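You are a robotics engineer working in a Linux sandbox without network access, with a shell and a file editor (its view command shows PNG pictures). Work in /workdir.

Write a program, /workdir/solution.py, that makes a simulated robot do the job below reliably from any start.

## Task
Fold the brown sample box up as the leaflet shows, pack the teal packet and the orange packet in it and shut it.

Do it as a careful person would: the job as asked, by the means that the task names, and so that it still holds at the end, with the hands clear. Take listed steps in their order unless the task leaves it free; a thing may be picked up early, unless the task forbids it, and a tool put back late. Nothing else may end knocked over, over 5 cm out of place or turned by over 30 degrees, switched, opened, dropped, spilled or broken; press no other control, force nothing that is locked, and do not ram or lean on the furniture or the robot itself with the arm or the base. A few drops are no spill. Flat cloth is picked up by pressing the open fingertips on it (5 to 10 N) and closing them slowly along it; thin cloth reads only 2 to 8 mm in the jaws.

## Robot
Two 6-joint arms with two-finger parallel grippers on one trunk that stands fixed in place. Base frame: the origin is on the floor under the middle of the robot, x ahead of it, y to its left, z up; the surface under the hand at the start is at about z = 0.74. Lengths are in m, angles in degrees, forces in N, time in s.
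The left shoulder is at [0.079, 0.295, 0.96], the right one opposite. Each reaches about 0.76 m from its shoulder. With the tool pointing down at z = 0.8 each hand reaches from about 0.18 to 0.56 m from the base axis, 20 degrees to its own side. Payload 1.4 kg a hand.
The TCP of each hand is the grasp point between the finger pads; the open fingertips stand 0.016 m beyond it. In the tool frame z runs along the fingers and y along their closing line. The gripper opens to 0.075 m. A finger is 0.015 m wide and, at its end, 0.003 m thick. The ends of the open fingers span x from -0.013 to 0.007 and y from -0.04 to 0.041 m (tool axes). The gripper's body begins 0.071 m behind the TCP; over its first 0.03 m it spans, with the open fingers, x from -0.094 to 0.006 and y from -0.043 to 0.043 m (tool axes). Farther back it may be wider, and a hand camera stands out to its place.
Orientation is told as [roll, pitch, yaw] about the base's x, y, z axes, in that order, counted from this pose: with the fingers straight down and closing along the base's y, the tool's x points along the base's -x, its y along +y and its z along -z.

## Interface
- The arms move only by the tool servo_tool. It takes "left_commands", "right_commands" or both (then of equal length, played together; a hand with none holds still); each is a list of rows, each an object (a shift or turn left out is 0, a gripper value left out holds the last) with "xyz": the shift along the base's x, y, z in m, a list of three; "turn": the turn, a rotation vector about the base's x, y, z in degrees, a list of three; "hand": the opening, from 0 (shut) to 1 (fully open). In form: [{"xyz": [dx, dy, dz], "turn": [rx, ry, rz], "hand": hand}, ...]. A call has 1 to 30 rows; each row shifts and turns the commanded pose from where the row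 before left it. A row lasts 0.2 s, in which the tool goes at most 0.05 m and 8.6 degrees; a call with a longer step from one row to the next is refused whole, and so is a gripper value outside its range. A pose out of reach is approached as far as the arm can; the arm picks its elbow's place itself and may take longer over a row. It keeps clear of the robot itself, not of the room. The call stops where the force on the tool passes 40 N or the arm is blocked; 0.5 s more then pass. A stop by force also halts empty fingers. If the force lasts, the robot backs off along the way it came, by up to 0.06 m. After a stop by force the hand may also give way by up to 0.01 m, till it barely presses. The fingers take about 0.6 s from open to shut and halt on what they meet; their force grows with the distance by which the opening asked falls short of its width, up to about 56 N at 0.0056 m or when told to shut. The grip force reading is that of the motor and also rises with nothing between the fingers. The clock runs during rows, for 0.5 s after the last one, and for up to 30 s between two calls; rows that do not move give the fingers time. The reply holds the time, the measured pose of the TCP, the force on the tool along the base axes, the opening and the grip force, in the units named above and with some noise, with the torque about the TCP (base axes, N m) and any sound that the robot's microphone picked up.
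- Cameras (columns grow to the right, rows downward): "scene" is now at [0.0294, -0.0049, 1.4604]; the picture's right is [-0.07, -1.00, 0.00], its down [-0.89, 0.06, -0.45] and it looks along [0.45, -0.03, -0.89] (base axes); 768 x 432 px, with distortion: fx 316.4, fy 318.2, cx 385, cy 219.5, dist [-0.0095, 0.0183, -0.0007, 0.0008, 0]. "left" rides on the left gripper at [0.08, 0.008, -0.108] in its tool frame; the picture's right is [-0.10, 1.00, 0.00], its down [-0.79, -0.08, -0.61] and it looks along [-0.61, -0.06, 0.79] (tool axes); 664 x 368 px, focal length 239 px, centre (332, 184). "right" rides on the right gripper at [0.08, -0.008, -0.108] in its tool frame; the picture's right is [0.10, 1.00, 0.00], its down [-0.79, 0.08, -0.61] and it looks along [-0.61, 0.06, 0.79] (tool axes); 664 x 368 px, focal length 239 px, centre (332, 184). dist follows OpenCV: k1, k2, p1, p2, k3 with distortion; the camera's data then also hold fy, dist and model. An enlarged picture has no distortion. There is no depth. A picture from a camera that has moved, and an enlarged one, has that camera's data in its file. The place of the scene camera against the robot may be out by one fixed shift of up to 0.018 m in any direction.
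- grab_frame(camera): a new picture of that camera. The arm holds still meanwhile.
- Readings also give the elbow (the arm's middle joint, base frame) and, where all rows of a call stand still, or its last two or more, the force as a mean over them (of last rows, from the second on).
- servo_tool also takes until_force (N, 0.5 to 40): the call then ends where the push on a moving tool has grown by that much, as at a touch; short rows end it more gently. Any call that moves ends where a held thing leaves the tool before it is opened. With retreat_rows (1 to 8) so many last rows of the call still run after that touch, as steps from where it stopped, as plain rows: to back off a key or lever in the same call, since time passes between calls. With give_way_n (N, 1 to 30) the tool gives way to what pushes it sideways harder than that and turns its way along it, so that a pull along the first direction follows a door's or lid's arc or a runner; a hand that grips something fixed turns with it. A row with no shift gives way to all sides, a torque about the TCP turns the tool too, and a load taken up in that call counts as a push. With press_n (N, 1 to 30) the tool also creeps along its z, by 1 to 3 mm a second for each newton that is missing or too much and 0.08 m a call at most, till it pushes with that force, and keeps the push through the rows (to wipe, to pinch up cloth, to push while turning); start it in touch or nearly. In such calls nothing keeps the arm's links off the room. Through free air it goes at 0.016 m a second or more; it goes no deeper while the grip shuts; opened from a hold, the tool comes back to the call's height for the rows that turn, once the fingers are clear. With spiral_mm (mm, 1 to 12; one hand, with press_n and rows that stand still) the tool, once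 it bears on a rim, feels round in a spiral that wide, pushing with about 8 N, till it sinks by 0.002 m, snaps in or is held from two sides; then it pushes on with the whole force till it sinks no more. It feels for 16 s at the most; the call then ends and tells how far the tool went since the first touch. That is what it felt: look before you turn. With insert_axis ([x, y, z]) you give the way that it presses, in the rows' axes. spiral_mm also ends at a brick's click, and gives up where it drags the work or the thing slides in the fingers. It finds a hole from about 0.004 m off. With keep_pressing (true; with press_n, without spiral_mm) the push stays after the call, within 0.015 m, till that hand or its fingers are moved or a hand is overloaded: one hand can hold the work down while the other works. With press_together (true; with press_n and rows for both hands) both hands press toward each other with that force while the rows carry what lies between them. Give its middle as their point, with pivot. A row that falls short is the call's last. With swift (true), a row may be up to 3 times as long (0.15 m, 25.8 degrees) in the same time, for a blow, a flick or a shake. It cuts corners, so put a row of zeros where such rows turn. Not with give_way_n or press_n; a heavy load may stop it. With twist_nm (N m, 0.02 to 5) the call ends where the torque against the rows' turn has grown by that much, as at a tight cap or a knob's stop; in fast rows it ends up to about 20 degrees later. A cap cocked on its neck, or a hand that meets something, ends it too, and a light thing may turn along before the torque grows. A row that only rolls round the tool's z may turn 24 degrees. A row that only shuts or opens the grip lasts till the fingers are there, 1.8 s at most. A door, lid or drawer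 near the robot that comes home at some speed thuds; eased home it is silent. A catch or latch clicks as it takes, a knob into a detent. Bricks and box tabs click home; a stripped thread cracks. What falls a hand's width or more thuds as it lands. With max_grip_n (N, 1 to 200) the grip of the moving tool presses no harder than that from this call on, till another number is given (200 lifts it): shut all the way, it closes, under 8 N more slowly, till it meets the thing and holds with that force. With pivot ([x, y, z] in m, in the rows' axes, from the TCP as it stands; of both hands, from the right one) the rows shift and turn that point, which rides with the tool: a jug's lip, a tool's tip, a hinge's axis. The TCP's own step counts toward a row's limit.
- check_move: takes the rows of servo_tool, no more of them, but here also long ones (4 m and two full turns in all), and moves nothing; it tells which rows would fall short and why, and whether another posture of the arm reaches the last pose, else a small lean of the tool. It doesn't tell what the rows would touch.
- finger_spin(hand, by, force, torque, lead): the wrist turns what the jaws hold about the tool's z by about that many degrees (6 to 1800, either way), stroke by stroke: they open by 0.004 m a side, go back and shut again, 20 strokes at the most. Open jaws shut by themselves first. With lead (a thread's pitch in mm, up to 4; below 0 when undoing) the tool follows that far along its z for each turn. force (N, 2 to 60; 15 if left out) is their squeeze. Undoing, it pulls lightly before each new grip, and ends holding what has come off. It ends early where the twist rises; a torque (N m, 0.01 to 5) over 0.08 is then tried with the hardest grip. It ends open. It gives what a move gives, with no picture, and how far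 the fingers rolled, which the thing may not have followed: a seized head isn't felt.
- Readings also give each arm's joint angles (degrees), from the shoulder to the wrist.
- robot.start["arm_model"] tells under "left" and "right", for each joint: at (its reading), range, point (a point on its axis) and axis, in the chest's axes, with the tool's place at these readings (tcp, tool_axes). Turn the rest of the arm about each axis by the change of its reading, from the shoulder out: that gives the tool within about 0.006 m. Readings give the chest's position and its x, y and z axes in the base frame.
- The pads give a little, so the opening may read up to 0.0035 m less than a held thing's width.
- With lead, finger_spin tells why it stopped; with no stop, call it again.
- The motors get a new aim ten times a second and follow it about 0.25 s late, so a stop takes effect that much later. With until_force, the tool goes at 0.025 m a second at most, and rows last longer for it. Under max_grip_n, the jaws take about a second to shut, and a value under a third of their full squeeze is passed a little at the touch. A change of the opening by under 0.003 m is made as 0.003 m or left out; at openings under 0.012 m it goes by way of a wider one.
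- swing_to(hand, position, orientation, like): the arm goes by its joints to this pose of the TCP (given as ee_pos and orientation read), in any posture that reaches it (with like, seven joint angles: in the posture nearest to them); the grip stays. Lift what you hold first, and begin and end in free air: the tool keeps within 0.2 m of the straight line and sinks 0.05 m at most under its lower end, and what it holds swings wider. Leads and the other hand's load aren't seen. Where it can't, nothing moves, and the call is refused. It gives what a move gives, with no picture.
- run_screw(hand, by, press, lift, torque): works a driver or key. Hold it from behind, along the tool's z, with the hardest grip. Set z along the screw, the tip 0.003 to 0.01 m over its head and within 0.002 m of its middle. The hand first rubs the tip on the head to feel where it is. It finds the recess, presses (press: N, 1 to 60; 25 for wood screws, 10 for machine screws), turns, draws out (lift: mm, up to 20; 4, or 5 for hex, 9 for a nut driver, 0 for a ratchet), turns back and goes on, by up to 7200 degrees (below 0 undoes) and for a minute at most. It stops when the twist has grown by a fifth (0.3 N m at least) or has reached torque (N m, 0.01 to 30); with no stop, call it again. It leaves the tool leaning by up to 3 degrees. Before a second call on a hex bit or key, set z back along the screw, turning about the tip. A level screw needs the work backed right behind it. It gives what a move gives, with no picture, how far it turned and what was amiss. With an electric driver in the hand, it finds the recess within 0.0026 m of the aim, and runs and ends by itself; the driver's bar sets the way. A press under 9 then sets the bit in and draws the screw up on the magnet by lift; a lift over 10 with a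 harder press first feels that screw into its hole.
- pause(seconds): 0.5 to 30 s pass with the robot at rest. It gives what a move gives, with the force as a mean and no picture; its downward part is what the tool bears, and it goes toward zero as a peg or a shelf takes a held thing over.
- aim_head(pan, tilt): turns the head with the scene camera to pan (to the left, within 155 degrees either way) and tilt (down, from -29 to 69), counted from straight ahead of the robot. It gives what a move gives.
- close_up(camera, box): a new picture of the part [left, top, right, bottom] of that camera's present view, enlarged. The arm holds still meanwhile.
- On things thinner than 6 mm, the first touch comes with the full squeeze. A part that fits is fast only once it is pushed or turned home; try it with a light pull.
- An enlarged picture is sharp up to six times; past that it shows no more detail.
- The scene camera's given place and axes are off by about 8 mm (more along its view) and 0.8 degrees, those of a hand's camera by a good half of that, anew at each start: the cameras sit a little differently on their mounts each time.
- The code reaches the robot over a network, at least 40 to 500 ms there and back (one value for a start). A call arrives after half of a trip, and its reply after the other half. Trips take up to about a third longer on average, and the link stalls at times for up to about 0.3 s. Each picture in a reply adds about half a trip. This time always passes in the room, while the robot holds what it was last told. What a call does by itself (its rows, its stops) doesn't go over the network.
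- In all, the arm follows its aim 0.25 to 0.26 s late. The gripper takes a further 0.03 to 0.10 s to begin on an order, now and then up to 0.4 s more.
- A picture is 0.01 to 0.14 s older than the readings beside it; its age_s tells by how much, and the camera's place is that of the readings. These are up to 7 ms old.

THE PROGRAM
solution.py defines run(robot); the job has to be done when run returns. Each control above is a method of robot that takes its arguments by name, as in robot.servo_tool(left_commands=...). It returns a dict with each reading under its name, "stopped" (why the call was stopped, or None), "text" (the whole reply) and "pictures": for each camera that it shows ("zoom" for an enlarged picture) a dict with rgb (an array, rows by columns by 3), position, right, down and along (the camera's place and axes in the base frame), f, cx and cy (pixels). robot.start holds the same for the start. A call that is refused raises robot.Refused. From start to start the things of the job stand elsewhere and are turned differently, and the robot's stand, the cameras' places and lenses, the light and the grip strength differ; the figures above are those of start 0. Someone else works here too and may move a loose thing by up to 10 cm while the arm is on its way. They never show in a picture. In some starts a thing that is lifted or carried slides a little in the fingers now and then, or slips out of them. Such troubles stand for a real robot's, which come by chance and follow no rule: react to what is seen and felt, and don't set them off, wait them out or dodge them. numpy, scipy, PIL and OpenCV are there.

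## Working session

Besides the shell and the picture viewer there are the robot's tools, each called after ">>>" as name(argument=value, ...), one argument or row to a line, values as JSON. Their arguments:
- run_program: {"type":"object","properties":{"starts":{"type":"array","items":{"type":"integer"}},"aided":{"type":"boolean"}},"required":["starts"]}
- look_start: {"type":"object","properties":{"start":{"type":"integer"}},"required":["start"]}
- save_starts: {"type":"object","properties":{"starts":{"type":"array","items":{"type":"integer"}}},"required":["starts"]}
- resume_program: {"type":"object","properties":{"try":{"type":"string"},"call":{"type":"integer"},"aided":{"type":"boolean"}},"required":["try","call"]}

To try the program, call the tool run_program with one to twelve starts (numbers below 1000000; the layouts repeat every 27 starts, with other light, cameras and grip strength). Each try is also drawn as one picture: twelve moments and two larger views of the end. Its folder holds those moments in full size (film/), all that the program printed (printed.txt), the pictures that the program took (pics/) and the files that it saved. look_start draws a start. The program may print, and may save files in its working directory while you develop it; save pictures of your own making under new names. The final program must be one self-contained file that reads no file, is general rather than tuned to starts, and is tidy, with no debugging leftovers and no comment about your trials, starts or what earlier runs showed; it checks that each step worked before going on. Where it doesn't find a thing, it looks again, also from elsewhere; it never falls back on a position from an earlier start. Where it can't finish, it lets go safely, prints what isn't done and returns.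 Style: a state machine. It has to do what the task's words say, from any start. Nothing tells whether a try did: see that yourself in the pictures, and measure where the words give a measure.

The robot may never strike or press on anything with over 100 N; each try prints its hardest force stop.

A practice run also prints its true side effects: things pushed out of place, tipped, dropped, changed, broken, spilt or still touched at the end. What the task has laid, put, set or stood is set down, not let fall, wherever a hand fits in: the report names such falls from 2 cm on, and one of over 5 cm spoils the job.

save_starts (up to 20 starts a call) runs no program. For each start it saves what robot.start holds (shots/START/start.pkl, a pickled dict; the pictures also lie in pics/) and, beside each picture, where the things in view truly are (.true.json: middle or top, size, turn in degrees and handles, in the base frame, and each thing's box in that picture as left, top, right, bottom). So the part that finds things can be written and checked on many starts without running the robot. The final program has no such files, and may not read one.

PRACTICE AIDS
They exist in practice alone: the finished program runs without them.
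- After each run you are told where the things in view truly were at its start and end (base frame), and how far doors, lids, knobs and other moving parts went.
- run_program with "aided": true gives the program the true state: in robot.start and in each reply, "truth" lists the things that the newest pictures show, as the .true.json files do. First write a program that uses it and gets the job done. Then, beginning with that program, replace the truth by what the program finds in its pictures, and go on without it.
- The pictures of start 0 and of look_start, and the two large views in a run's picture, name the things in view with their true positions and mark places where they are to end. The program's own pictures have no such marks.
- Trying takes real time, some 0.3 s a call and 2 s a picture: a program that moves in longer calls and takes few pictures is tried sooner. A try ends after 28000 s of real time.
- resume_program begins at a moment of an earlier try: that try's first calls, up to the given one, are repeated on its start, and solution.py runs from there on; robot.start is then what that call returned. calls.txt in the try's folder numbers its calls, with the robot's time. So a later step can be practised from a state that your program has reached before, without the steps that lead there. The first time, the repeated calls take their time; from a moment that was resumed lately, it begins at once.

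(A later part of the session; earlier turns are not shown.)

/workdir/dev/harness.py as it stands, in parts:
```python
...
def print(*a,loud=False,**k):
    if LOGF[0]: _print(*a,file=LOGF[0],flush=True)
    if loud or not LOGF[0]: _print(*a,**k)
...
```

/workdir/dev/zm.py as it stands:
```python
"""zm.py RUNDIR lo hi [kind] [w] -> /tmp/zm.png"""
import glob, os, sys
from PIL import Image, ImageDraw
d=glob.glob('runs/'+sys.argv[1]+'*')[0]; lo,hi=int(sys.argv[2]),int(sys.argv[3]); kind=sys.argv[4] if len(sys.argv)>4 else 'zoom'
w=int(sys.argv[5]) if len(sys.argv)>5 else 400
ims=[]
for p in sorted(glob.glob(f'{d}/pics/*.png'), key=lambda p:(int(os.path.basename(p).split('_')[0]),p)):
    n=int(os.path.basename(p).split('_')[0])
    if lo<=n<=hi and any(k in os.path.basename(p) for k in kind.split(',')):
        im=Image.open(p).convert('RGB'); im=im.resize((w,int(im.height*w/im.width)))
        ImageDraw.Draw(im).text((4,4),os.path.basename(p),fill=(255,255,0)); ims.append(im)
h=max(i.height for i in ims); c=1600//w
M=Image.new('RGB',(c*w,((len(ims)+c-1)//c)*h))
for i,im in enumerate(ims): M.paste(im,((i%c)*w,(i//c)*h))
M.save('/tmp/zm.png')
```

View /tmp/zm.png

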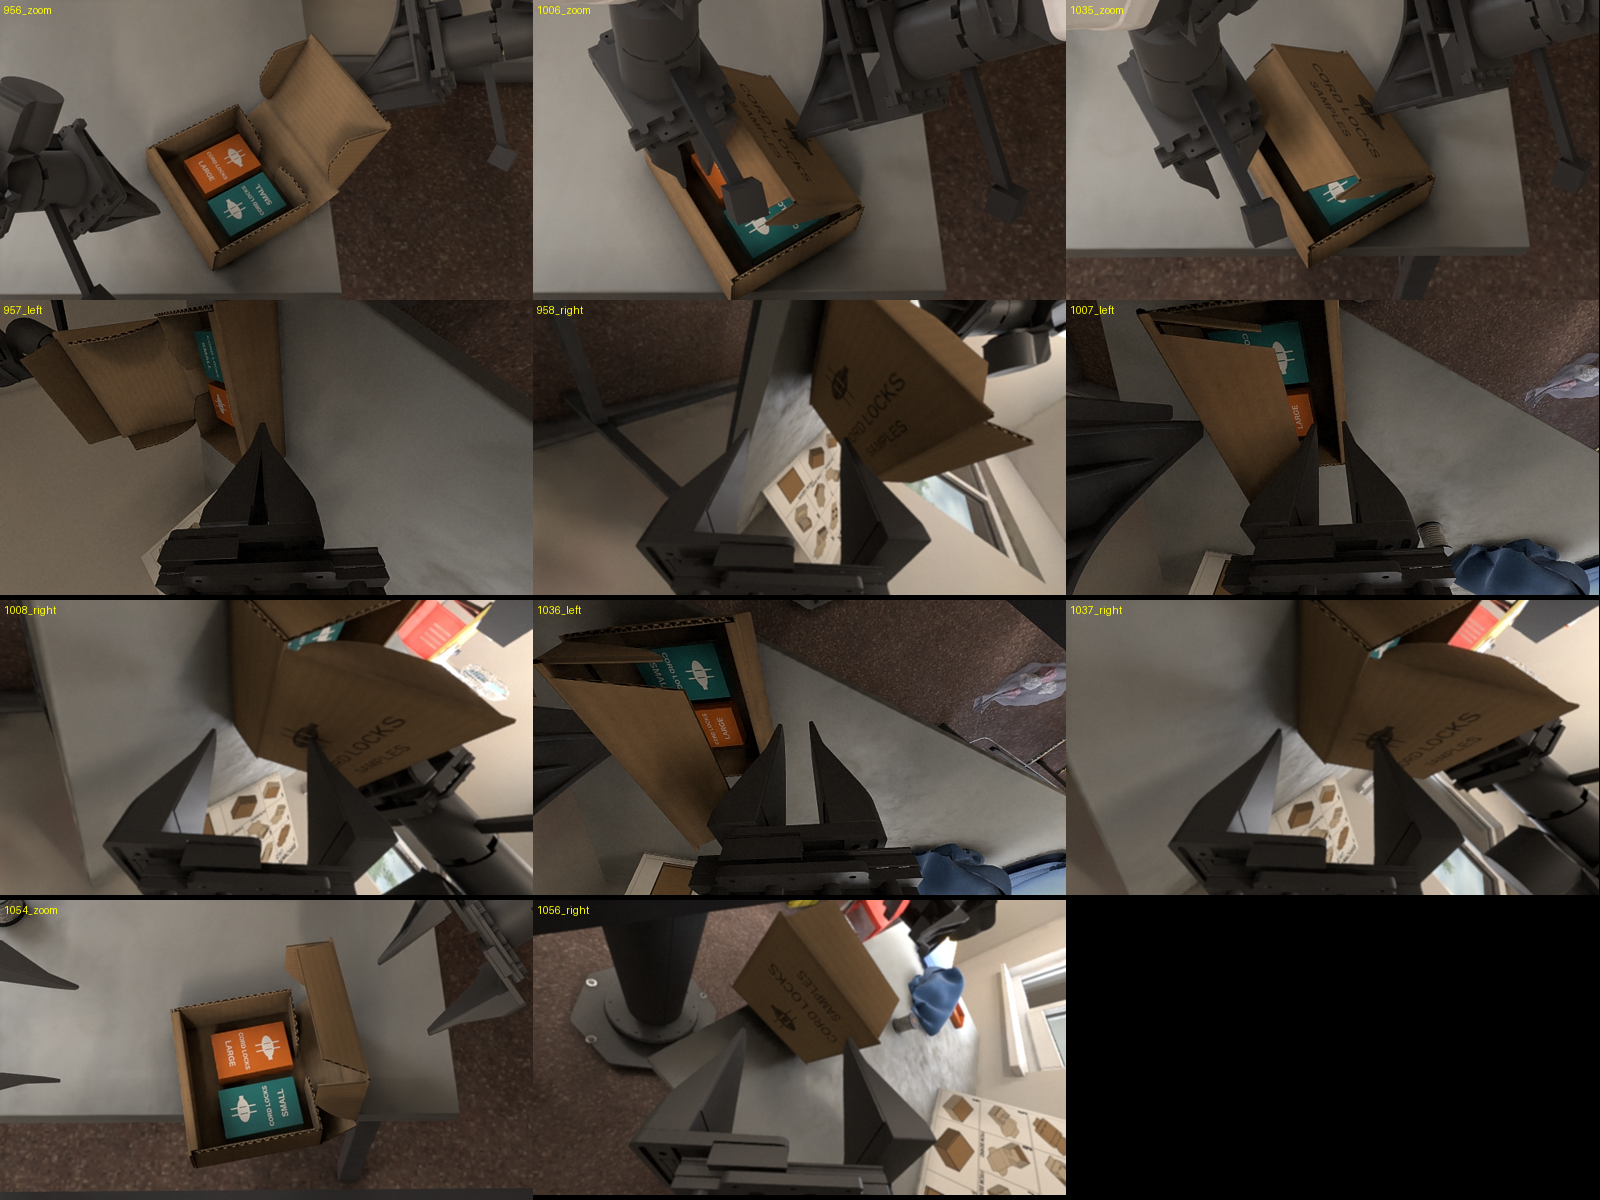

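```bash
cd /workdir && cat > dev/probe.py <<'EOF'
def run(robot):
    s = robot.start
    for h in ("left", "right"):
        print(h, s.get(h + "_ee_pos"), s.get(h + "_orientation"), s.get(h + "_contact_force"), s.get(h + "_gripper_width"), s.get(h + "_joint angles"))
    r = robot.grab_frame(camera="scene")
    seen = {}
    for rr in (r, robot.close_up(camera="scene", box=[300, 170, 480, 320]), robot.grab_frame(camera="right"), robot.grab_frame(camera="left")):
        for o in rr.get("truth", []):
            if "box" in o["name"]:
                seen[o["name"][17:]] = (o.get("centre"), o.get("yaw"), o.get("tilt")) if "now" not in o else o["now"]
    print(seen)
EOF
cp dev/probe.py solution.py; cat src/d_vision.py | sed -n 1,278p
```

```text
# ---------------------------------------------------------------- seeing

def edge_marks(spacing=7 * MM):
    """Points along the blank's edges: panel, place, direction, outward normal, hinge or -1."""
    marks = []

    def add(index, a, b, inside, hinge=-1, skip=()):
        length = np.linalg.norm(b - a)
        along = (b - a) / length
        out = np.cross(along, UP)
        out *= np.sign(out @ ((a + b) / 2 - inside))
        count = int(round(length / spacing))
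        for k in range(count):
            p = a + (b - a) * (k + 0.5) / count
            if not any(child.covers((p + out * MM)[None])[0] for child in skip):
                marks.append((index, p, along, out, hinge))

    for index, (name, panel) in enumerate(PANELS.items()):
        children = [p for p in PANELS.values() if p.parent == name]
        middle = panel.outline.mean(0)
        for a, b in zip(panel.outline, panel.outline[1:]):
            if name != "base":
                add(index, a, b, middle, skip=children)
        if name != "base":
            add(index, panel.outline[-1], panel.outline[0], middle, index)
    for slot in SLOTS:
        for a, b in ((slot[0], slot[1]), (slot[2], slot[3])):
            add(0, a, b, (a + b) - slot.mean(0))
    return [np.array(column) for column in zip(*marks)]


MARK_PANEL, MARK_PLACE, MARK_ALONG, MARK_OUT, MARK_HINGE = edge_marks()
MARK_PARENT = np.array([NAMES.index(PANELS[NAMES[i]].parent or "base") for i in MARK_PANEL])
MOVED_BY = np.array([[NAMES[i] in carried_by(name) for name in HINGES] for i in MARK_PANEL])
WORK_MIDDLE, WORK_HALF = (0.46, 0.07), (0.22, 0.32)
CHANCE = 0.17
DRIFT = np.array([0.4, 0.5, 0.8, 0.5, 0.45, 0.55])


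def step(x, at, width):
    return 0.5 + 0.5 * np.tanh((x - at) / width)


def tints(rgb, blur=0.8):
    """Log brightness, red over green and green over blue."""
    logs = np.log(cv2.GaussianBlur(np.float32(rgb), (0, 0), blur) + 4.0)
    return np.dstack([logs.mean(2), logs[..., 0] - logs[..., 1], logs[..., 1] - logs[..., 2]])


def grey_of(pixels, guess):
    """The tint that the grey ones among these pixels have, or the guess where there are too few of them."""
    if len(pixels) < 300:
        return np.array(guess)
    pixels = pixels[(pixels[:, 0] > np.percentile(pixels[:, 0], 90) - 0.9) & (pixels[:, 0] < 5.45), 1:]
    grey = np.array(guess)
    for reach in (0.22, 0.16, 0.12):
        near = pixels[np.linalg.norm(pixels - grey, axis=1) < reach]
        if len(near) < 0.08 * len(pixels):
            return np.array(guess)
        grey = np.median(near, axis=0)
    return grey


class View:
    """A picture with its camera, whose axes are the picture's right, down and along."""

    def __init__(self, picture, grey=(0.0, 0.05)):
        self.rgb = np.asarray(picture["rgb"])
        given = np.column_stack([picture["right"], picture["down"], picture["along"]])
        self.place(Pose(picture["position"], Rotation.from_matrix(given).as_matrix()))
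        self.f = np.array([picture["f"], picture.get("fy", picture["f"])], float)
        self.middle = np.array([picture["cx"], picture["cy"]], float) - 0.5
        self.size = np.array(self.rgb.shape[1::-1])
        if "dist" in picture:
            K = np.array([[self.f[0], 0, self.middle[0]], [0, self.f[1], self.middle[1]], [0, 0, 1]])
            self.rgb = cv2.undistort(self.rgb, K, np.array(picture["dist"], float))
        tint = tints(self.rgb)
        grid = np.mgrid[:self.size[0]:4, :self.size[1]:4].reshape(2, -1).T
        on_table = (np.abs(self.onto(grid, TABLE)[:, :2] - WORK_MIDDLE) < WORK_HALF).all(1)
        on_table &= self.rays(grid)[:, 2] < 0
        self.grey = grey_of(tint[grid[on_table, 1], grid[on_table, 0]], grey)
        self.tint = tint - np.float32([0, *self.grey])
        red, yellow = cv2.GaussianBlur(self.tint[..., 1:], (0, 0), 0.8).transpose(2, 0, 1)
        self.card = np.float32(step(yellow, 0.2, 0.07) * step(red, 0.06, 0.05) * (1 - step(red, 0.6, 0.08)))
        self.layers = np.dstack([self.tint, self.card])
        self.screen = np.full(self.card.shape, 9.0, np.float32)
        self.play = np.zeros((6, 6))

    def place(self, camera):
        self.camera, self.position, self.R = camera, camera.p, camera.R

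    def sway(self, drift):
        """Move the camera from its place by the play that it has with this drift of its arm's joints."""
        motion = self.play @ drift
        self.position, self.R = self.camera.p + motion[:3], twist(motion[3:]) @ self.camera.R

    def hide_behind(self, bodies):
        """Note what these convex bodies, each a set of points, cover."""
        seen = [self.project(body) for body in bodies]
        seen = [(pixels[depth > 0.01], depth[depth > 0.01].min()) for pixels, depth in seen if (depth > 0.01).sum() > 3]
        for pixels, depth in sorted(seen, key=lambda pair: -pair[1]):
            cv2.fillConvexPoly(self.screen, cv2.convexHull(np.int32(pixels)), float(depth))
        self.screen = cv2.erode(self.screen, np.ones((7, 7)))

    def project(self, points):
        local = (np.atleast_2d(points) - self.position) @ self.R
        depth = np.maximum(local[:, 2], 1e-3)
        return self.middle + self.f * local[:, :2] / depth[:, None], local[:, 2]

    def rays(self, pixels):
        pixels = np.atleast_2d(pixels)
        return np.column_stack([(pixels - self.middle) / self.f, np.ones(len(pixels))]) @ self.R.T

    def onto(self, pixels, height):
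        rays = self.rays(pixels)
        return self.position + rays * ((height - self.position[2]) / rays[:, 2])[:, None]

    def shows(self, pixels, rim=3):
        return ((pixels > rim) & (pixels < self.size - 1 - rim)).all(-1)

    def read(self, layer, pixels):
        flat = np.float32(np.clip(pixels, -9e3, 9e3)).reshape(len(pixels), -1, 2)
        values = cv2.remap(layer, flat[..., 0], flat[..., 1], cv2.INTER_LINEAR, borderMode=cv2.BORDER_REPLICATE)
        return values.reshape(pixels.shape[:-1] + layer.shape[2:])


def first_hits(frames, eye, rays, skip=None, rim=0.0):
    """How far along each ray (1 = its full length) it first meets a panel."""
    nearest = np.full(len(rays), np.inf)
    for index, name in enumerate(NAMES):
        frame = frames[name]
        start, way = (eye - frame.p) @ frame.R, rays @ frame.R
        reach = -start[2] / np.where(np.abs(way[:, 2]) < 1e-9, 1e-9, way[:, 2])
        hit = (reach > 0) & PANELS[name].covers(start + way * reach[:, None], rim)
        if skip is not None:
            hit &= (skip != index).all(0)
        nearest = np.where(hit, np.minimum(nearest, reach), nearest)
    return nearest


class Outline:
    """The edges of a carton that a view should show, with how each should look."""

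    def __init__(self, carton, view):
        frames = carton.frames
        R = np.array([frames[n].R for n in NAMES])[MARK_PANEL]
        shift = np.array([frames[n].p for n in NAMES])[MARK_PANEL]
        place = np.einsum("nij,nj->ni", R, MARK_PLACE) + shift
        bend = np.array([0.0] + [carton.angles[n] for n in HINGES])[MARK_PANEL]
        crease = MARK_HINGE >= 0
        pixels, depth = view.project(place)
        keep = view.shows(pixels) & (depth > 0.03) & (depth < view.read(view.screen, pixels))
        keep &= ~crease | (bend > 25)
        ids = np.flatnonzero(keep)
        skip = np.array([MARK_PANEL[ids], np.where(crease[ids], MARK_PARENT[ids], -1)])
        lifted = place[ids] - view.position
        ids = ids[first_hits(frames, view.position, lifted, skip, 1.2 * MM) > 1 - 2.5 * MM / depth[ids]]

        R, place, pixels, crease = R[ids], place[ids], pixels[ids], crease[ids]
        along, out = np.einsum("nij,nj->ni", R, MARK_ALONG[ids]), np.einsum("nij,nj->ni", R, MARK_OUT[ids])
        sight = view.position - place
        face = R[:, :, 2] * np.sign((R[:, :, 2] * sight).sum(1))[:, None]
        tangent = view.project(place + along * MM)[0] - pixels
        scale = view.f[0] * MM / depth[ids]
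        self.length = np.linalg.norm(tangent, axis=1)
        tangent /= self.length[:, None] + 1e-9
        normal = tangent[:, ::-1] * [1, -1]

        def across(offset):
            return ((view.project(place + offset)[0] - pixels) * normal).sum(1)

        normal *= np.where(across(out * MM) < 0, -1, 1)[:, None]
        near, far = across(face * HALF), across(-face * HALF)
        beyond = view.rays(pixels + normal * (np.maximum(4 * scale, 3))[:, None])
        self.free = np.isinf(first_hits(frames, view.position, beyond, rim=MM))
        self.inner = np.where(crease & self.free, 1.5 * scale, near)
        self.outer = np.where(crease, self.inner, np.maximum(near, far))
        self.weight = np.where(crease & ~self.free, 0.4, 1.0) * np.minimum(self.length / scale * 1.5, 1)
        self.ids, self.place, self.pixels, self.depth = ids, place, pixels, depth[ids]
        self.tangent, self.normal = tangent, normal

    def likeness(self, view, offsets):
        """How much (0 to 1) the picture looks like each edge, when shifted across itself by the offsets."""
        def strip(shift):
            across = (offsets[None] + shift[:, None])[..., None, None] * self.normal[:, None, None]
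            sideways = np.array([-1.0, -0.5, 0.0, 0.5, 1.0])[:, None] * (self.tangent * np.minimum(
                2.5 * self.length, 6)[:, None])[:, None, None]
            return view.read(view.layers, self.pixels[:, None, None] + across + sideways).mean(2)

        def contrast(a, b):
            change = np.linalg.norm((a - b)[..., :3] * [1, 1.5, 1.5], axis=-1)
            return change ** 2 / (change ** 2 + 0.2 ** 2)

        inside, outside = strip(self.inner - 3), strip(self.outer + 3)
        edge = (contrast(strip(self.inner - 1), strip(self.inner + 1))
                + contrast(strip(self.outer - 1), strip(self.outer + 1))) / 2
        card = np.maximum(inside[..., 3], 0.15)
        return card * np.where(self.free[:, None], (0.15 + 0.85 * edge) * (1 - 0.85 * outside[..., 3]),
                               edge * (0.5 + 0.5 * outside[..., 3]))

    def pull(self, view, reach):
        """For each edge the shift (pixels) to its likeliest place within about reach, and the trust in it."""
        count = int(np.ceil(2.5 * reach / 0.75))
        offsets = np.arange(-count, count + 1) * 0.75
        like = self.likeness(view, offsets)
        shown = view.shows(self.pixels[:, None] + offsets[None, :, None] * self.normal[:, None])
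        odds = like ** 3 * shown * np.exp(-0.5 * (offsets / reach) ** 2)
        total = odds.sum(1) + 1e-9
        shift = odds @ offsets / total
        spread = odds @ offsets ** 2 / total - shift ** 2
        return shift, self.weight * total / (total + 0.1) * reach ** 2 / (reach ** 2 + spread)

    def slopes(self, view):
        """Pixels across each edge per metre that its point moves in the room."""
        local = (self.place - view.position) @ view.R
        g = self.normal * view.f / self.depth[:, None]
        return np.column_stack([g, -(g * local[:, :2]).sum(1) / self.depth]) @ view.R.T


def agreement(carton, views, slack=1.5):
    """The mean likeness of the edges that should show, and their number."""
    total = count = 0.0
    for view in views:
        outline = Outline(carton, view)
        if len(outline.ids):
            like = outline.likeness(view, np.linspace(-slack, slack, 1 + 2 * int(np.ceil(slack)))).max(1)
            total += like @ outline.weight
            count += outline.weight.sum()
    return total / (count + 1e-6), count


class Fit:
    """A carton whose edges are fitted to views, coarsely first, with the drift of each view's arm.

    doubt gives the standard error of the first guess: "shift" (m) and "turn" (degrees) along the
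    room's axes, degrees under a crease's name, and "drift" as a share of the usual one.
    """

    def __init__(self, first, views, doubt, reaches=(8, 6, 4, 3, 2, 1.5, 1.5)):
        sigma = np.concatenate([np.broadcast_to(doubt.get("shift", 0.0), 3),
                                np.radians(np.broadcast_to(doubt.get("turn", 0.0), 3)),
                                np.radians([doubt.get(n, 0.0) for n in HINGES]),
                                np.tile(DRIFT * doubt.get("drift", 0.0), len(views))]) + 1e-7
        own, state = 6 + len(HINGES), np.zeros(len(sigma))
        self.carton, self.views, self.drifts = first, views, np.zeros((len(views), 6))
        for reach in reaches:
            H, g = np.diag(sigma ** -2.0), -state / sigma ** 2
            for k, view in enumerate(self.swayed()):
                outline = Outline(self.carton, view)
                if len(outline.ids):
                    shift, trust = outline.pull(view, reach)
                    J, used = self.slopes(outline, view), np.r_[:own, own + 6 * k:own + 6 * k + 6]
                    weight = trust / (2.0 + 0.3 * reach ** 2)
                    H[np.ix_(used, used)] += J.T @ (J * weight[:, None])
                    g[used] += J.T @ (shift * weight)
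            state = state + np.linalg.solve(H, g)
            self.carton = Carton(Pose(first.pose.p + state[:3], twist(state[3:6]) @ first.pose.R),
                                 {n: first.angles[n] + np.degrees(a) for n, a in zip(HINGES, state[6:])})
            self.drifts = state[own:].reshape(-1, 6)
        self.covariance = np.linalg.inv(H)
        self.match, self.count = agreement(self.carton, self.swayed())
        self.evidence = (self.match - CHANCE) * self.count

    def swayed(self):
        for view, drift in zip(self.views, self.drifts):
            view.sway(drift)
        return self.views

    def slopes(self, outline, view):
        """Pixels across each edge for a change of the carton's pose, of each crease and of the camera's drift."""
        slope = outline.slopes(view)
        creases = [(np.cross(axis, outline.place - pivot) * slope).sum(1)
                   for pivot, axis in map(self.carton.hinge, HINGES)]
        return np.hstack([slope, np.cross(outline.place - self.carton.pose.p, slope),
                          np.transpose(creases) * MOVED_BY[outline.ids],
                          -np.hstack([slope, np.cross(outline.place - view.position, slope)]) @ view.play])
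```

>>> resume_program(
  try="099_start129",
  call=930,
  aided=true,
)

```text
start 129: the program ran to its end; ended at 1767 s after 4 calls; force stops 0; side effects: sample box front is still touched; sample box lid is still touched; picture: runs/103_start129/film.png
truly, at the start (base frame, m): brown sample box middle [0.409, -0.045, 0.741], turned -108.0 degrees; teal packet middle [0.386, 0.17, 0.749], turned 86.0 degrees; brown sample box inside top [0.411, -0.045, 0.743], turned -108.0 degrees; orange packet middle [0.535, 0.22, 0.749], turned -158.0 degrees; blue shorts middle [0.544, 0.58, 0.773], its own corners (two of the hem, then the upper outer ends) [[0.499, 0.591, 0.741], [0.507, 0.462, 0.741], [0.612, 0.462, 0.746], [0.637, 0.611, 0.742]], the middle of its top edge [0.564, 0.505, 0.741], 18% lying open; spool of white cord middle [0.5, 0.31, 0.763], turned 180.0 degrees; brown sample box right back ear middle [0.461, -0.162, 0.741], turned to 0.0 degrees (shut 90.0, open 0.0); brown sample box right side middle [0.38, -0.136, 0.741], turned to -0.0 degrees (shut 90.0, open 0.0); brown sample box right lid wing middle [0.544, -0.177, 0.741], turned to 0.0 degrees (shut 90.0, open 0.0); brown sample box right front ear middle [0.297, -0.109, 0.741], turned to -0.0 degrees (shut 90.0, open 0.0)
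truly, at the end (base frame, m): brown sample box middle [0.38, -0.04, 0.741], turned -145.0 degrees; teal packet middle [0.358, -0.063, 0.752], turned 36.0 degrees; orange packet middle [0.407, -0.031, 0.752], turned -144.0 degrees; brown sample box front wall middle [0.344, 0.011, 0.766], turned to 90.5 degrees (shut 90.0, open 0.0); brown sample box wall top middle [0.346, 0.007, 0.79], turned to 80.9 degrees (shut 90.0, open 0.0); brown sample box inner wall middle [0.348, 0.005, 0.767], turned to 98.1 degrees (shut 90.0, open 0.0); brown sample box back wall middle [0.415, -0.09, 0.766], turned to 91.0 degrees (shut 90.0, open 0.0); brown sample box lid middle [0.392, -0.058, 0.831], turned to 41.5 degrees (shut 90.0, open 0.0); brown sample box right back ear middle [0.373, -0.108, 0.765], turned to 102.3 degrees (shut 90.0, open 0.0); brown sample box left back ear middle [0.447, -0.057, 0.766], turned to 101.0 degrees (shut 90.0, open 0.0); brown sample box right lid wing middle [0.333, -0.082, 0.822], turned to 103.2 degrees (shut 90.0, open 0.0); brown sample box right side middle [0.321, -0.081, 0.766], turned to 90.7 degrees (shut 90.0, open 0.0); brown sample box lid flap middle [0.359, -0.011, 0.871], turned to 53.1 degrees (shut 90.0, open 0.0); brown sample box left lid wing middle [0.443, -0.005, 0.822], turned to 74.5 degrees (shut 90.0, open 0.0); brown sample box left side middle [0.438, 0.002, 0.766], turned to 88.7 degrees (shut 90.0, open 0.0); spool of white cord middle [0.5, 0.31, 0.763], turned 180.0 degrees
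truly, parts that move: brown sample box right back ear turns from 90 (shut) to 0 (open) degrees: 0 at the start, -13.3 to 152.1 on the way, 102.3 at the end; brown sample box right side turns from 90 (shut) to 0 (open) degrees: -0 at the start, -0 to 142.7 on the way, 90.7 at the end; brown sample box right lid wing turns from 90 (shut) to 0 (open) degrees: 0 at the start, 0 to 172 on the way, 103.2 at the end; brown sample box right front ear turns from 90 (shut) to 0 (open) degrees: -0 at the start, -13 to 150.1 on the way, 90 at the end; brown sample box front wall turns from 90 (shut) to 0 (open) degrees: -0 at the start, -0 to 90.7 on the way, 90.5 at the end; brown sample box wall top turns from 90 (shut) to 0 (open) degrees: -0 at the start, -0 to 98.5 on the way, 80.9 at the end; brown sample box left front ear turns from 90 (shut) to 0 (open) degrees: -0 at the start, -33.7 to 157 on the way, 90.1 at the end; brown sample box left side turns from 90 (shut) to 0 (open) degrees: -0 at the start, -0 to 149.8 on the way, 88.7 at the end
left [0.3279, 0.0141, 0.7825] [-45.3, 2.1, 29.3] [-3.4, 5.6, 4.6] 0.0 [32.3, 30.6, 0.0, 141.0, -32.6, 68.8, 70.4]
right [0.4091, -0.1049, 0.8116] [38.6, -25.6, 11.4] [5.5, -8.1, 10.6] 0.0697 [14.3, 29.5, 0.0, 118.6, 4.3, 52.7, 3.3]
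{'': ([0.38, -0.04, 0.741], -145.0, 0), 'inside': (None, -145.0, None), 'front wall': 90.5, 'wall top': 80.9, 'inner wall': 98.1, 'right front ear': 90.0, 'back wall': 91.0, 'left front ear': 90.1, 'lid': 41.5, 'right back ear': 102.3, 'left back ear': 101.0, 'right lid wing': 103.2, 'right side': 90.7, 'lid flap': 53.1, 'left lid wing': 74.5, 'left side': 88.7}
```

>>> resume_program(
  try="099_start129",
  call=900,
  aided=true,
)

```text
start 129: the program ran to its end; ended at 1675 s after 4 calls; force stops 0; side effects: none; picture: runs/104_start129/film.png
truly, at the start (base frame, m): brown sample box middle [0.409, -0.045, 0.741], turned -108.0 degrees; teal packet middle [0.386, 0.17, 0.749], turned 86.0 degrees; brown sample box inside top [0.411, -0.045, 0.743], turned -108.0 degrees; orange packet middle [0.535, 0.22, 0.749], turned -158.0 degrees; blue shorts middle [0.544, 0.58, 0.773], its own corners (two of the hem, then the upper outer ends) [[0.499, 0.591, 0.741], [0.507, 0.462, 0.741], [0.612, 0.462, 0.746], [0.637, 0.611, 0.742]], the middle of its top edge [0.564, 0.505, 0.741], 18% lying open; spool of white cord middle [0.5, 0.31, 0.763], turned 180.0 degrees; brown sample box right back ear middle [0.461, -0.162, 0.741], turned to 0.0 degrees (shut 90.0, open 0.0); brown sample box right side middle [0.38, -0.136, 0.741], turned to -0.0 degrees (shut 90.0, open 0.0); brown sample box right lid wing middle [0.544, -0.177, 0.741], turned to 0.0 degrees (shut 90.0, open 0.0); brown sample box right front ear middle [0.297, -0.109, 0.741], turned to -0.0 degrees (shut 90.0, open 0.0)
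truly, at the end (base frame, m): brown sample box middle [0.377, -0.06, 0.741], turned -151.0 degrees; teal packet middle [0.355, -0.082, 0.752], turned 30.0 degrees; brown sample box inside top [0.378, -0.061, 0.743], turned -151.0 degrees; orange packet middle [0.406, -0.057, 0.752], turned -151.0 degrees; brown sample box wall top middle [0.349, -0.009, 0.79], turned to 80.9 degrees (shut 90.0, open 0.0); brown sample box front wall middle [0.347, -0.006, 0.766], turned to 89.5 degrees (shut 90.0, open 0.0); brown sample box inner wall middle [0.351, -0.012, 0.767], turned to 98.1 degrees (shut 90.0, open 0.0); brown sample box lid middle [0.438, -0.167, 0.82], turned to 36.7 degrees (shut 90.0, open 0.0); brown sample box lid flap middle [0.443, -0.176, 0.889], turned to 53.1 degrees (shut 90.0, open 0.0); brown sample box right lid wing middle [0.376, -0.185, 0.828], turned to 103.3 degrees (shut 90.0, open 0.0); brown sample box left lid wing middle [0.49, -0.12, 0.829], turned to 84.8 degrees (shut 90.0, open 0.0); brown sample box back wall middle [0.418, -0.131, 0.754], turned to 32.0 degrees (shut 90.0, open 0.0); brown sample box left side middle [0.44, -0.025, 0.766], turned to 90.2 degrees (shut 90.0, open 0.0); brown sample box right side middle [0.315, -0.095, 0.766], turned to 90.7 degrees (shut 90.0, open 0.0); brown sample box right back ear middle [0.368, -0.132, 0.765], turned to 89.6 degrees (shut 90.0, open 0.0); brown sample box left back ear middle [0.444, -0.088, 0.765], turned to 92.4 degrees (shut 90.0, open 0.0)
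truly, parts that move: brown sample box right back ear turns from 90 (shut) to 0 (open) degrees: 0 at the start, -13.3 to 152.1 on the way, 89.6 at the end; brown sample box right side turns from 90 (shut) to 0 (open) degrees: -0 at the start, -0 to 142.7 on the way, 90.7 at the end; brown sample box right lid wing turns from 90 (shut) to 0 (open) degrees: 0 at the start, 0 to 172 on the way, 103.3 at the end; brown sample box right front ear turns from 90 (shut) to 0 (open) degrees: -0 at the start, -13 to 150.1 on the way, 89.6 at the end; brown sample box front wall turns from 90 (shut) to 0 (open) degrees: -0 at the start, -0 to 90.7 on the way, 89.5 at the end; brown sample box wall top turns from 90 (shut) to 0 (open) degrees: -0 at the start, -0 to 98.5 on the way, 80.9 at the end; brown sample box left front ear turns from 90 (shut) to 0 (open) degrees: -0 at the start, -33.7 to 157 on the way, 89.6 at the end; brown sample box left side turns from 90 (shut) to 0 (open) degrees: -0 at the start, -0 to 149.8 on the way, 90.2 at the end
left [0.3304, 0.0254, 0.7988] [-49.0, 0.6, 28.6] [1.4, 0.6, 3.3] 0.0 [29.8, 27.5, 0.0, 144.3, -36.0, 66.3, 68.4]
right [0.4659, -0.2275, 0.8083] [60.2, -14.0, 2.5] [-2.8, 0.8, 1.9] 0.07 [-9.2, 55.5, 0.0, 81.1, 50.3, 29.1, -23.9]
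{'': ([0.377, -0.06, 0.741], -151.0, 0), 'inside': (None, -151.0, None), 'wall top': 80.9, 'front wall': 89.5, 'inner wall': 98.1, 'left front ear': 89.6, 'lid': 36.7, 'lid flap': 53.1, 'right lid wing': 103.3, 'left lid wing': 84.8, 'back wall': 32.0, 'left side': 90.2, 'right side': 90.7, 'right back ear': 89.6, 'left back ear': 92.4}
```

```bash
cd /workdir && cat src/c_model.py; sed -n 1,60p src/e_find.py; python3 dev/zm.py 099_start129 640 790
```

```text
# ---------------------------------------------------------------- the carton

HALF = 1.5 * MM


class Panel:
    """One flat part of the blank. Its outline (mm) starts and ends at its hinge."""

    def __init__(self, parent, outward, outline):
        self.parent = parent
        self.outline = np.array([[x, y, 0.0] for x, y in outline]) * MM
        self.pivot = (self.outline[0] + self.outline[-1]) / 2
        self.outward = np.array([*outward, 0.0])
        self.axis = np.cross(self.outward, UP)
        hull = cv2.convexHull(np.float32(outline))[:, 0] * MM
        along = np.roll(hull, -1, 0) - hull
        self.normals = along[:, ::-1] * [1, -1] / np.linalg.norm(along, axis=1)[:, None]
        self.offsets = (self.normals * hull).sum(1)
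        low, high = self.outline.min(0), self.outline.max(0)
        grid = np.array([[x, y, 0.0] for x in steps(low[0], high[0], 7 * MM) for y in steps(low[1], high[1], 7 * MM)])
        rim = [steps(a, b, 5 * MM) for a, b in zip(self.outline, self.outline[1:])]
        self.dots = np.vstack([grid[self.covers(grid, -MM)], *rim])

    def covers(self, flat, rim=0.0):
        return (flat[:, :2] @ self.normals.T - self.offsets).max(1) < rim


def blank():
    """The blank with x to its right, y toward the lid and the middle of the base at the origin."""
    def even(half):
        return half + [(-x, y) for x, y in half[::-1]]

    panels = {"base": Panel(None, (0, 0), even([(71.5, -61.5), (71.5, 61.5)]))}
    for s, tag in ((1, "+"), (-1, "-")):
        def sided(points):
            return [(s * x, y) for x, y in points]

        side = "side" + tag
        panels[side] = Panel("base", (s, 0), sided([(71.5, -58.3), (118.5, -58.3), (118.5, 58.3), (71.5, 58.3)]))
        panels["front ear" + tag] = Panel(side, (0, -1), sided(
            [(74.1, -58.3), (74.1, -117.6), (106.5, -117.6), (116.8, -98), (116.8, -58.3)]))
        panels["back ear" + tag] = Panel(side, (0, 1), sided(
            [(74.1, 58.3), (74.1, 114), (106.8, 114), (116.8, 94), (116.8, 58.3)]))
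    panels["front"] = Panel("base", (0, -1), even([(72.6, -61.5), (72.6, -109.6)]))
    panels["top"] = Panel("front", (0, -1), even([(68.3, -109.6), (68.3, -116.5)]))
    panels["inner"] = Panel("top", (0, -1), even(
        [(65.3, -116.5), (65.3, -161.5), (56, -161.5), (54, -164.5), (23.5, -164.5), (21.5, -161.5)]))
    panels["back"] = Panel("base", (0, 1), even([(71.1, 61.5), (71.1, 109.6)]))
    panels["lid"] = Panel("back", (0, 1), even([(67.2, 109.6), (67.2, 222.7)]))
    panels["flap"] = Panel("lid", (0, 1), even([(61.5, 222.7), (50.6, 262.3)]))
    for s, tag in ((1, "+"), (-1, "-")):
        panels["wing" + tag] = Panel("lid", (s, 0), [(s * x, y) for x, y in [
            (67.2, 115.8), (74.2, 117.4), (83.2, 123.4), (93.3, 136.4), (106.5, 160.5), (106.5, 200.7), (67.2, 216)]])
    return panels


PANELS = blank()
NAMES = list(PANELS)
HINGES = NAMES[1:]
SIDES, WINGS = ["side+", "side-"], ["wing+", "wing-"]
EARS = ["back ear-", "back ear+", "front ear-", "front ear+"]
SLOTS = [np.array([[s * 20.7, -57, 0], [s * 57, -57, 0], [s * 57, -52.4, 0], [s * 20.7, -52.4, 0]]) * MM
         for s in (1, -1)]


def carried_by(name):
    """The panel and all that hangs on it."""
    found = [name]
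    for other in NAMES:
        if PANELS[other].parent in found:
            found.append(other)
    return found


class Carton:
    """Where the base lies and how far (degrees) each crease is folded."""

    def __init__(self, pose, angles=None):
        self.pose = pose
        self.angles = {**dict.fromkeys(HINGES, 0.0), **(angles or {})}
        self.frames = {"base": pose}
        for name in HINGES:
            panel = PANELS[name]
            self.frames[name] = self.frames[panel.parent] @ Pose.about(panel.pivot, panel.axis, self.angles[name])

    @classmethod
    def lying(cls, x, y, yaw, angles=None):
        return cls(Pose([x, y, TABLE + HALF], turn(UP, yaw)), angles)

    @property
    def yaw(self):
        return heading(self.pose.R[:, 0])

    @property
    def tilt(self):
        return math.degrees(math.acos(min(1.0, self.pose.R[2, 2])))

    @property
    def gape(self):
        """How far (degrees) the lid stands above the level of the base."""
        return 180 - self.angles["back"] - self.angles["lid"]

    def bent(self, angles):
        return Carton(self.pose, {**self.angles, **angles})

    def moved(self, motion):
        return Carton(motion @ self.pose, self.angles)

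    def at(self, x, y, z=0.0):
        return self.on("base", x, y, z)

    def on(self, name, x, y, z=0.0):
        """The place in the room of a point (mm) given on the flat blank."""
        return self.frames[name](np.array([x, y, z]) * MM)

    def hinge(self, name):
        """The middle and the axis of a crease in the room."""
        return self.frames[name](PANELS[name].pivot), self.frames[name].R @ PANELS[name].axis

    def corners(self, names=NAMES):
        return np.vstack([self.frames[n](PANELS[n].outline) for n in names])

    def dots(self, names=NAMES):
        return np.vstack([self.frames[n](PANELS[n].dots) for n in names])

    def pitched(self, y, degrees):
        """Tipped about the line across the blank at y (mm); above 0 the front rises."""
        return self.moved(Pose.about(self.at(0, y), -self.pose.R[:, 0], degrees))

    def laid(self):
        return Carton.lying(*self.pose.p[:2], self.yaw, self.angles)

    def resting(self, tipped):
        """On the table with its back crease where it is: on its base, or tipped onto its back wall."""
        flat = self.laid()
        flat = flat.moved(Pose((self.at(0, 61.5) - flat.at(0, 61.5)) * [1, 1, 0]))
        return flat.pitched(61.5, self.angles["back"]) if tipped else flat


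def between(start, end, share=1.0, size=20.0):
    """Cartons along the way from one to another, some millimetres or degrees apart."""
    spin = twist_of(end.pose.R @ start.pose.R.T)
    a, b = (np.array(list(carton.angles.values())) for carton in (start, end))
    distance, angle = start.pose.apart(end.pose)
    span = max(distance / MM / 2, angle, np.abs(b - a).max(), 1.0)
    return [Carton(Pose(start.pose.p + (end.pose.p - start.pose.p) * t, twist(spin * t) @ start.pose.R),
                   dict(zip(HINGES, a + (b - a) * t))) for t in steps(0, share, size / span)]


def through(cartons, size=20.0):
    return cartons[:1] + [c for a, b in zip(cartons, cartons[1:]) for c in between(a, b, size=size)[1:]]


# ---------------------------------------------------------------- finding things

CELL = 4 * MM
MAP_X, MAP_Y = np.arange(0.0, 1.1, CELL), np.arange(-0.6, 0.7, CELL)
MAP = np.dstack([*np.meshgrid(MAP_X, MAP_Y, indexing="ij"), np.full((len(MAP_X), len(MAP_Y)), TABLE)])
PACKET = np.array([48, 75, 18]) * MM
PACKET_CORNERS = np.array(list(itertools.product((-0.5, 0.5), repeat=3))) * PACKET
PACKET_DOTS = np.array(list(itertools.product(*(steps(-h, h, 10 * MM) for h in PACKET / 2))))
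COLOURS = ("teal", "orange")
FOLDED_FRONT = {"front": 90, "top": 82, "inner": 98, **dict.fromkeys(SIDES + EARS, 90)}
FRONT_SHAPES = [FOLDED_FRONT] + [{"front": front, "top": bend, "inner": bend}
                                 for front in range(4, 105, 4) for bend in range(0, 63 if front < 75 else 25, 4)]


def from_above(view, layer):
    """A layer of the view drawn on the map of the table's plane, and where the view shows that plane."""
    pixels = view.project(MAP.reshape(-1, 3))[0].reshape(*MAP.shape[:2], 2)
    return view.read(layer, pixels), view.shows(pixels) & (view.read(view.screen, pixels) > 5)


def brown_places(carton, view, turns, reach=2.0):
    """For each of these turns of the carton, how well and where within reach it covers the brown of the view best."""
    card, shown = from_above(view, view.card)
    margin, found = 90, []
    padded = cv2.copyMakeBorder(np.float32((card - 0.5) * shown), *[margin] * 4, cv2.BORDER_CONSTANT)
    near = np.linalg.norm((MAP - carton.pose.p)[..., :2], axis=2) < reach
    for angle in turns:
        turned = carton.moved(Pose.about(carton.pose.p, UP, angle))
        shape = np.zeros((2 * margin + 1,) * 2, np.float32)
        for name in NAMES:
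            shadow = view.onto(view.project(turned.corners([name]))[0], TABLE) - carton.pose.p
            cv2.fillPoly(shape, [np.int32(np.round(shadow[:, 1::-1] / CELL + margin))], 1.0)
        match = cv2.matchTemplate(padded, 2 * shape - cv2.dilate(shape, np.ones((11, 11))), cv2.TM_CCORR)
        cell = np.unravel_index(np.where(near, match, -np.inf).argmax(), match.shape)
        found.append((match[cell], turned.moved(Pose((MAP[cell] - carton.pose.p) * [1, 1, 0]))))
    return [place for _, place in sorted(found, key=lambda pair: -pair[0])]


def brown_guesses(carton, view):
    """Where in the whole view the carton may lie, one guess for each way round."""
    places = brown_places(carton, view, range(0, 360, 4))
    return [places[0], next(place for place in places if place.pose.apart(places[0].pose)[1] > 90)]


def scanned(carton, views, name, doubt):
    """The carton with this crease, or for the inner wall the whole front, in the shape that the views bear out best."""
    def rate(shape):
        match, count = agreement(carton.bent(shape), views, slack=2.5)
        return (match - CHANCE) * count - min(0.7 * ((shape[name] - carton.angles[name]) / doubt[name]) ** 2, 3.0)

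    shapes = FRONT_SHAPES if name == "inner" else [{name: angle} for angle in range(-29, 132, 3)]
    return carton.bent(max(shapes, key=rate))


def measured(expected, views, doubt):
    """The best fit of a carton that is expected so; the first view is that of the scene camera."""
    doubt = {"shift": (0.015, 0.015, 0), "turn": (0, 0, 6), "drift": 1.0, **doubt}
    creases = [name for name in HINGES if doubt.get(name, 0) > 4]
```

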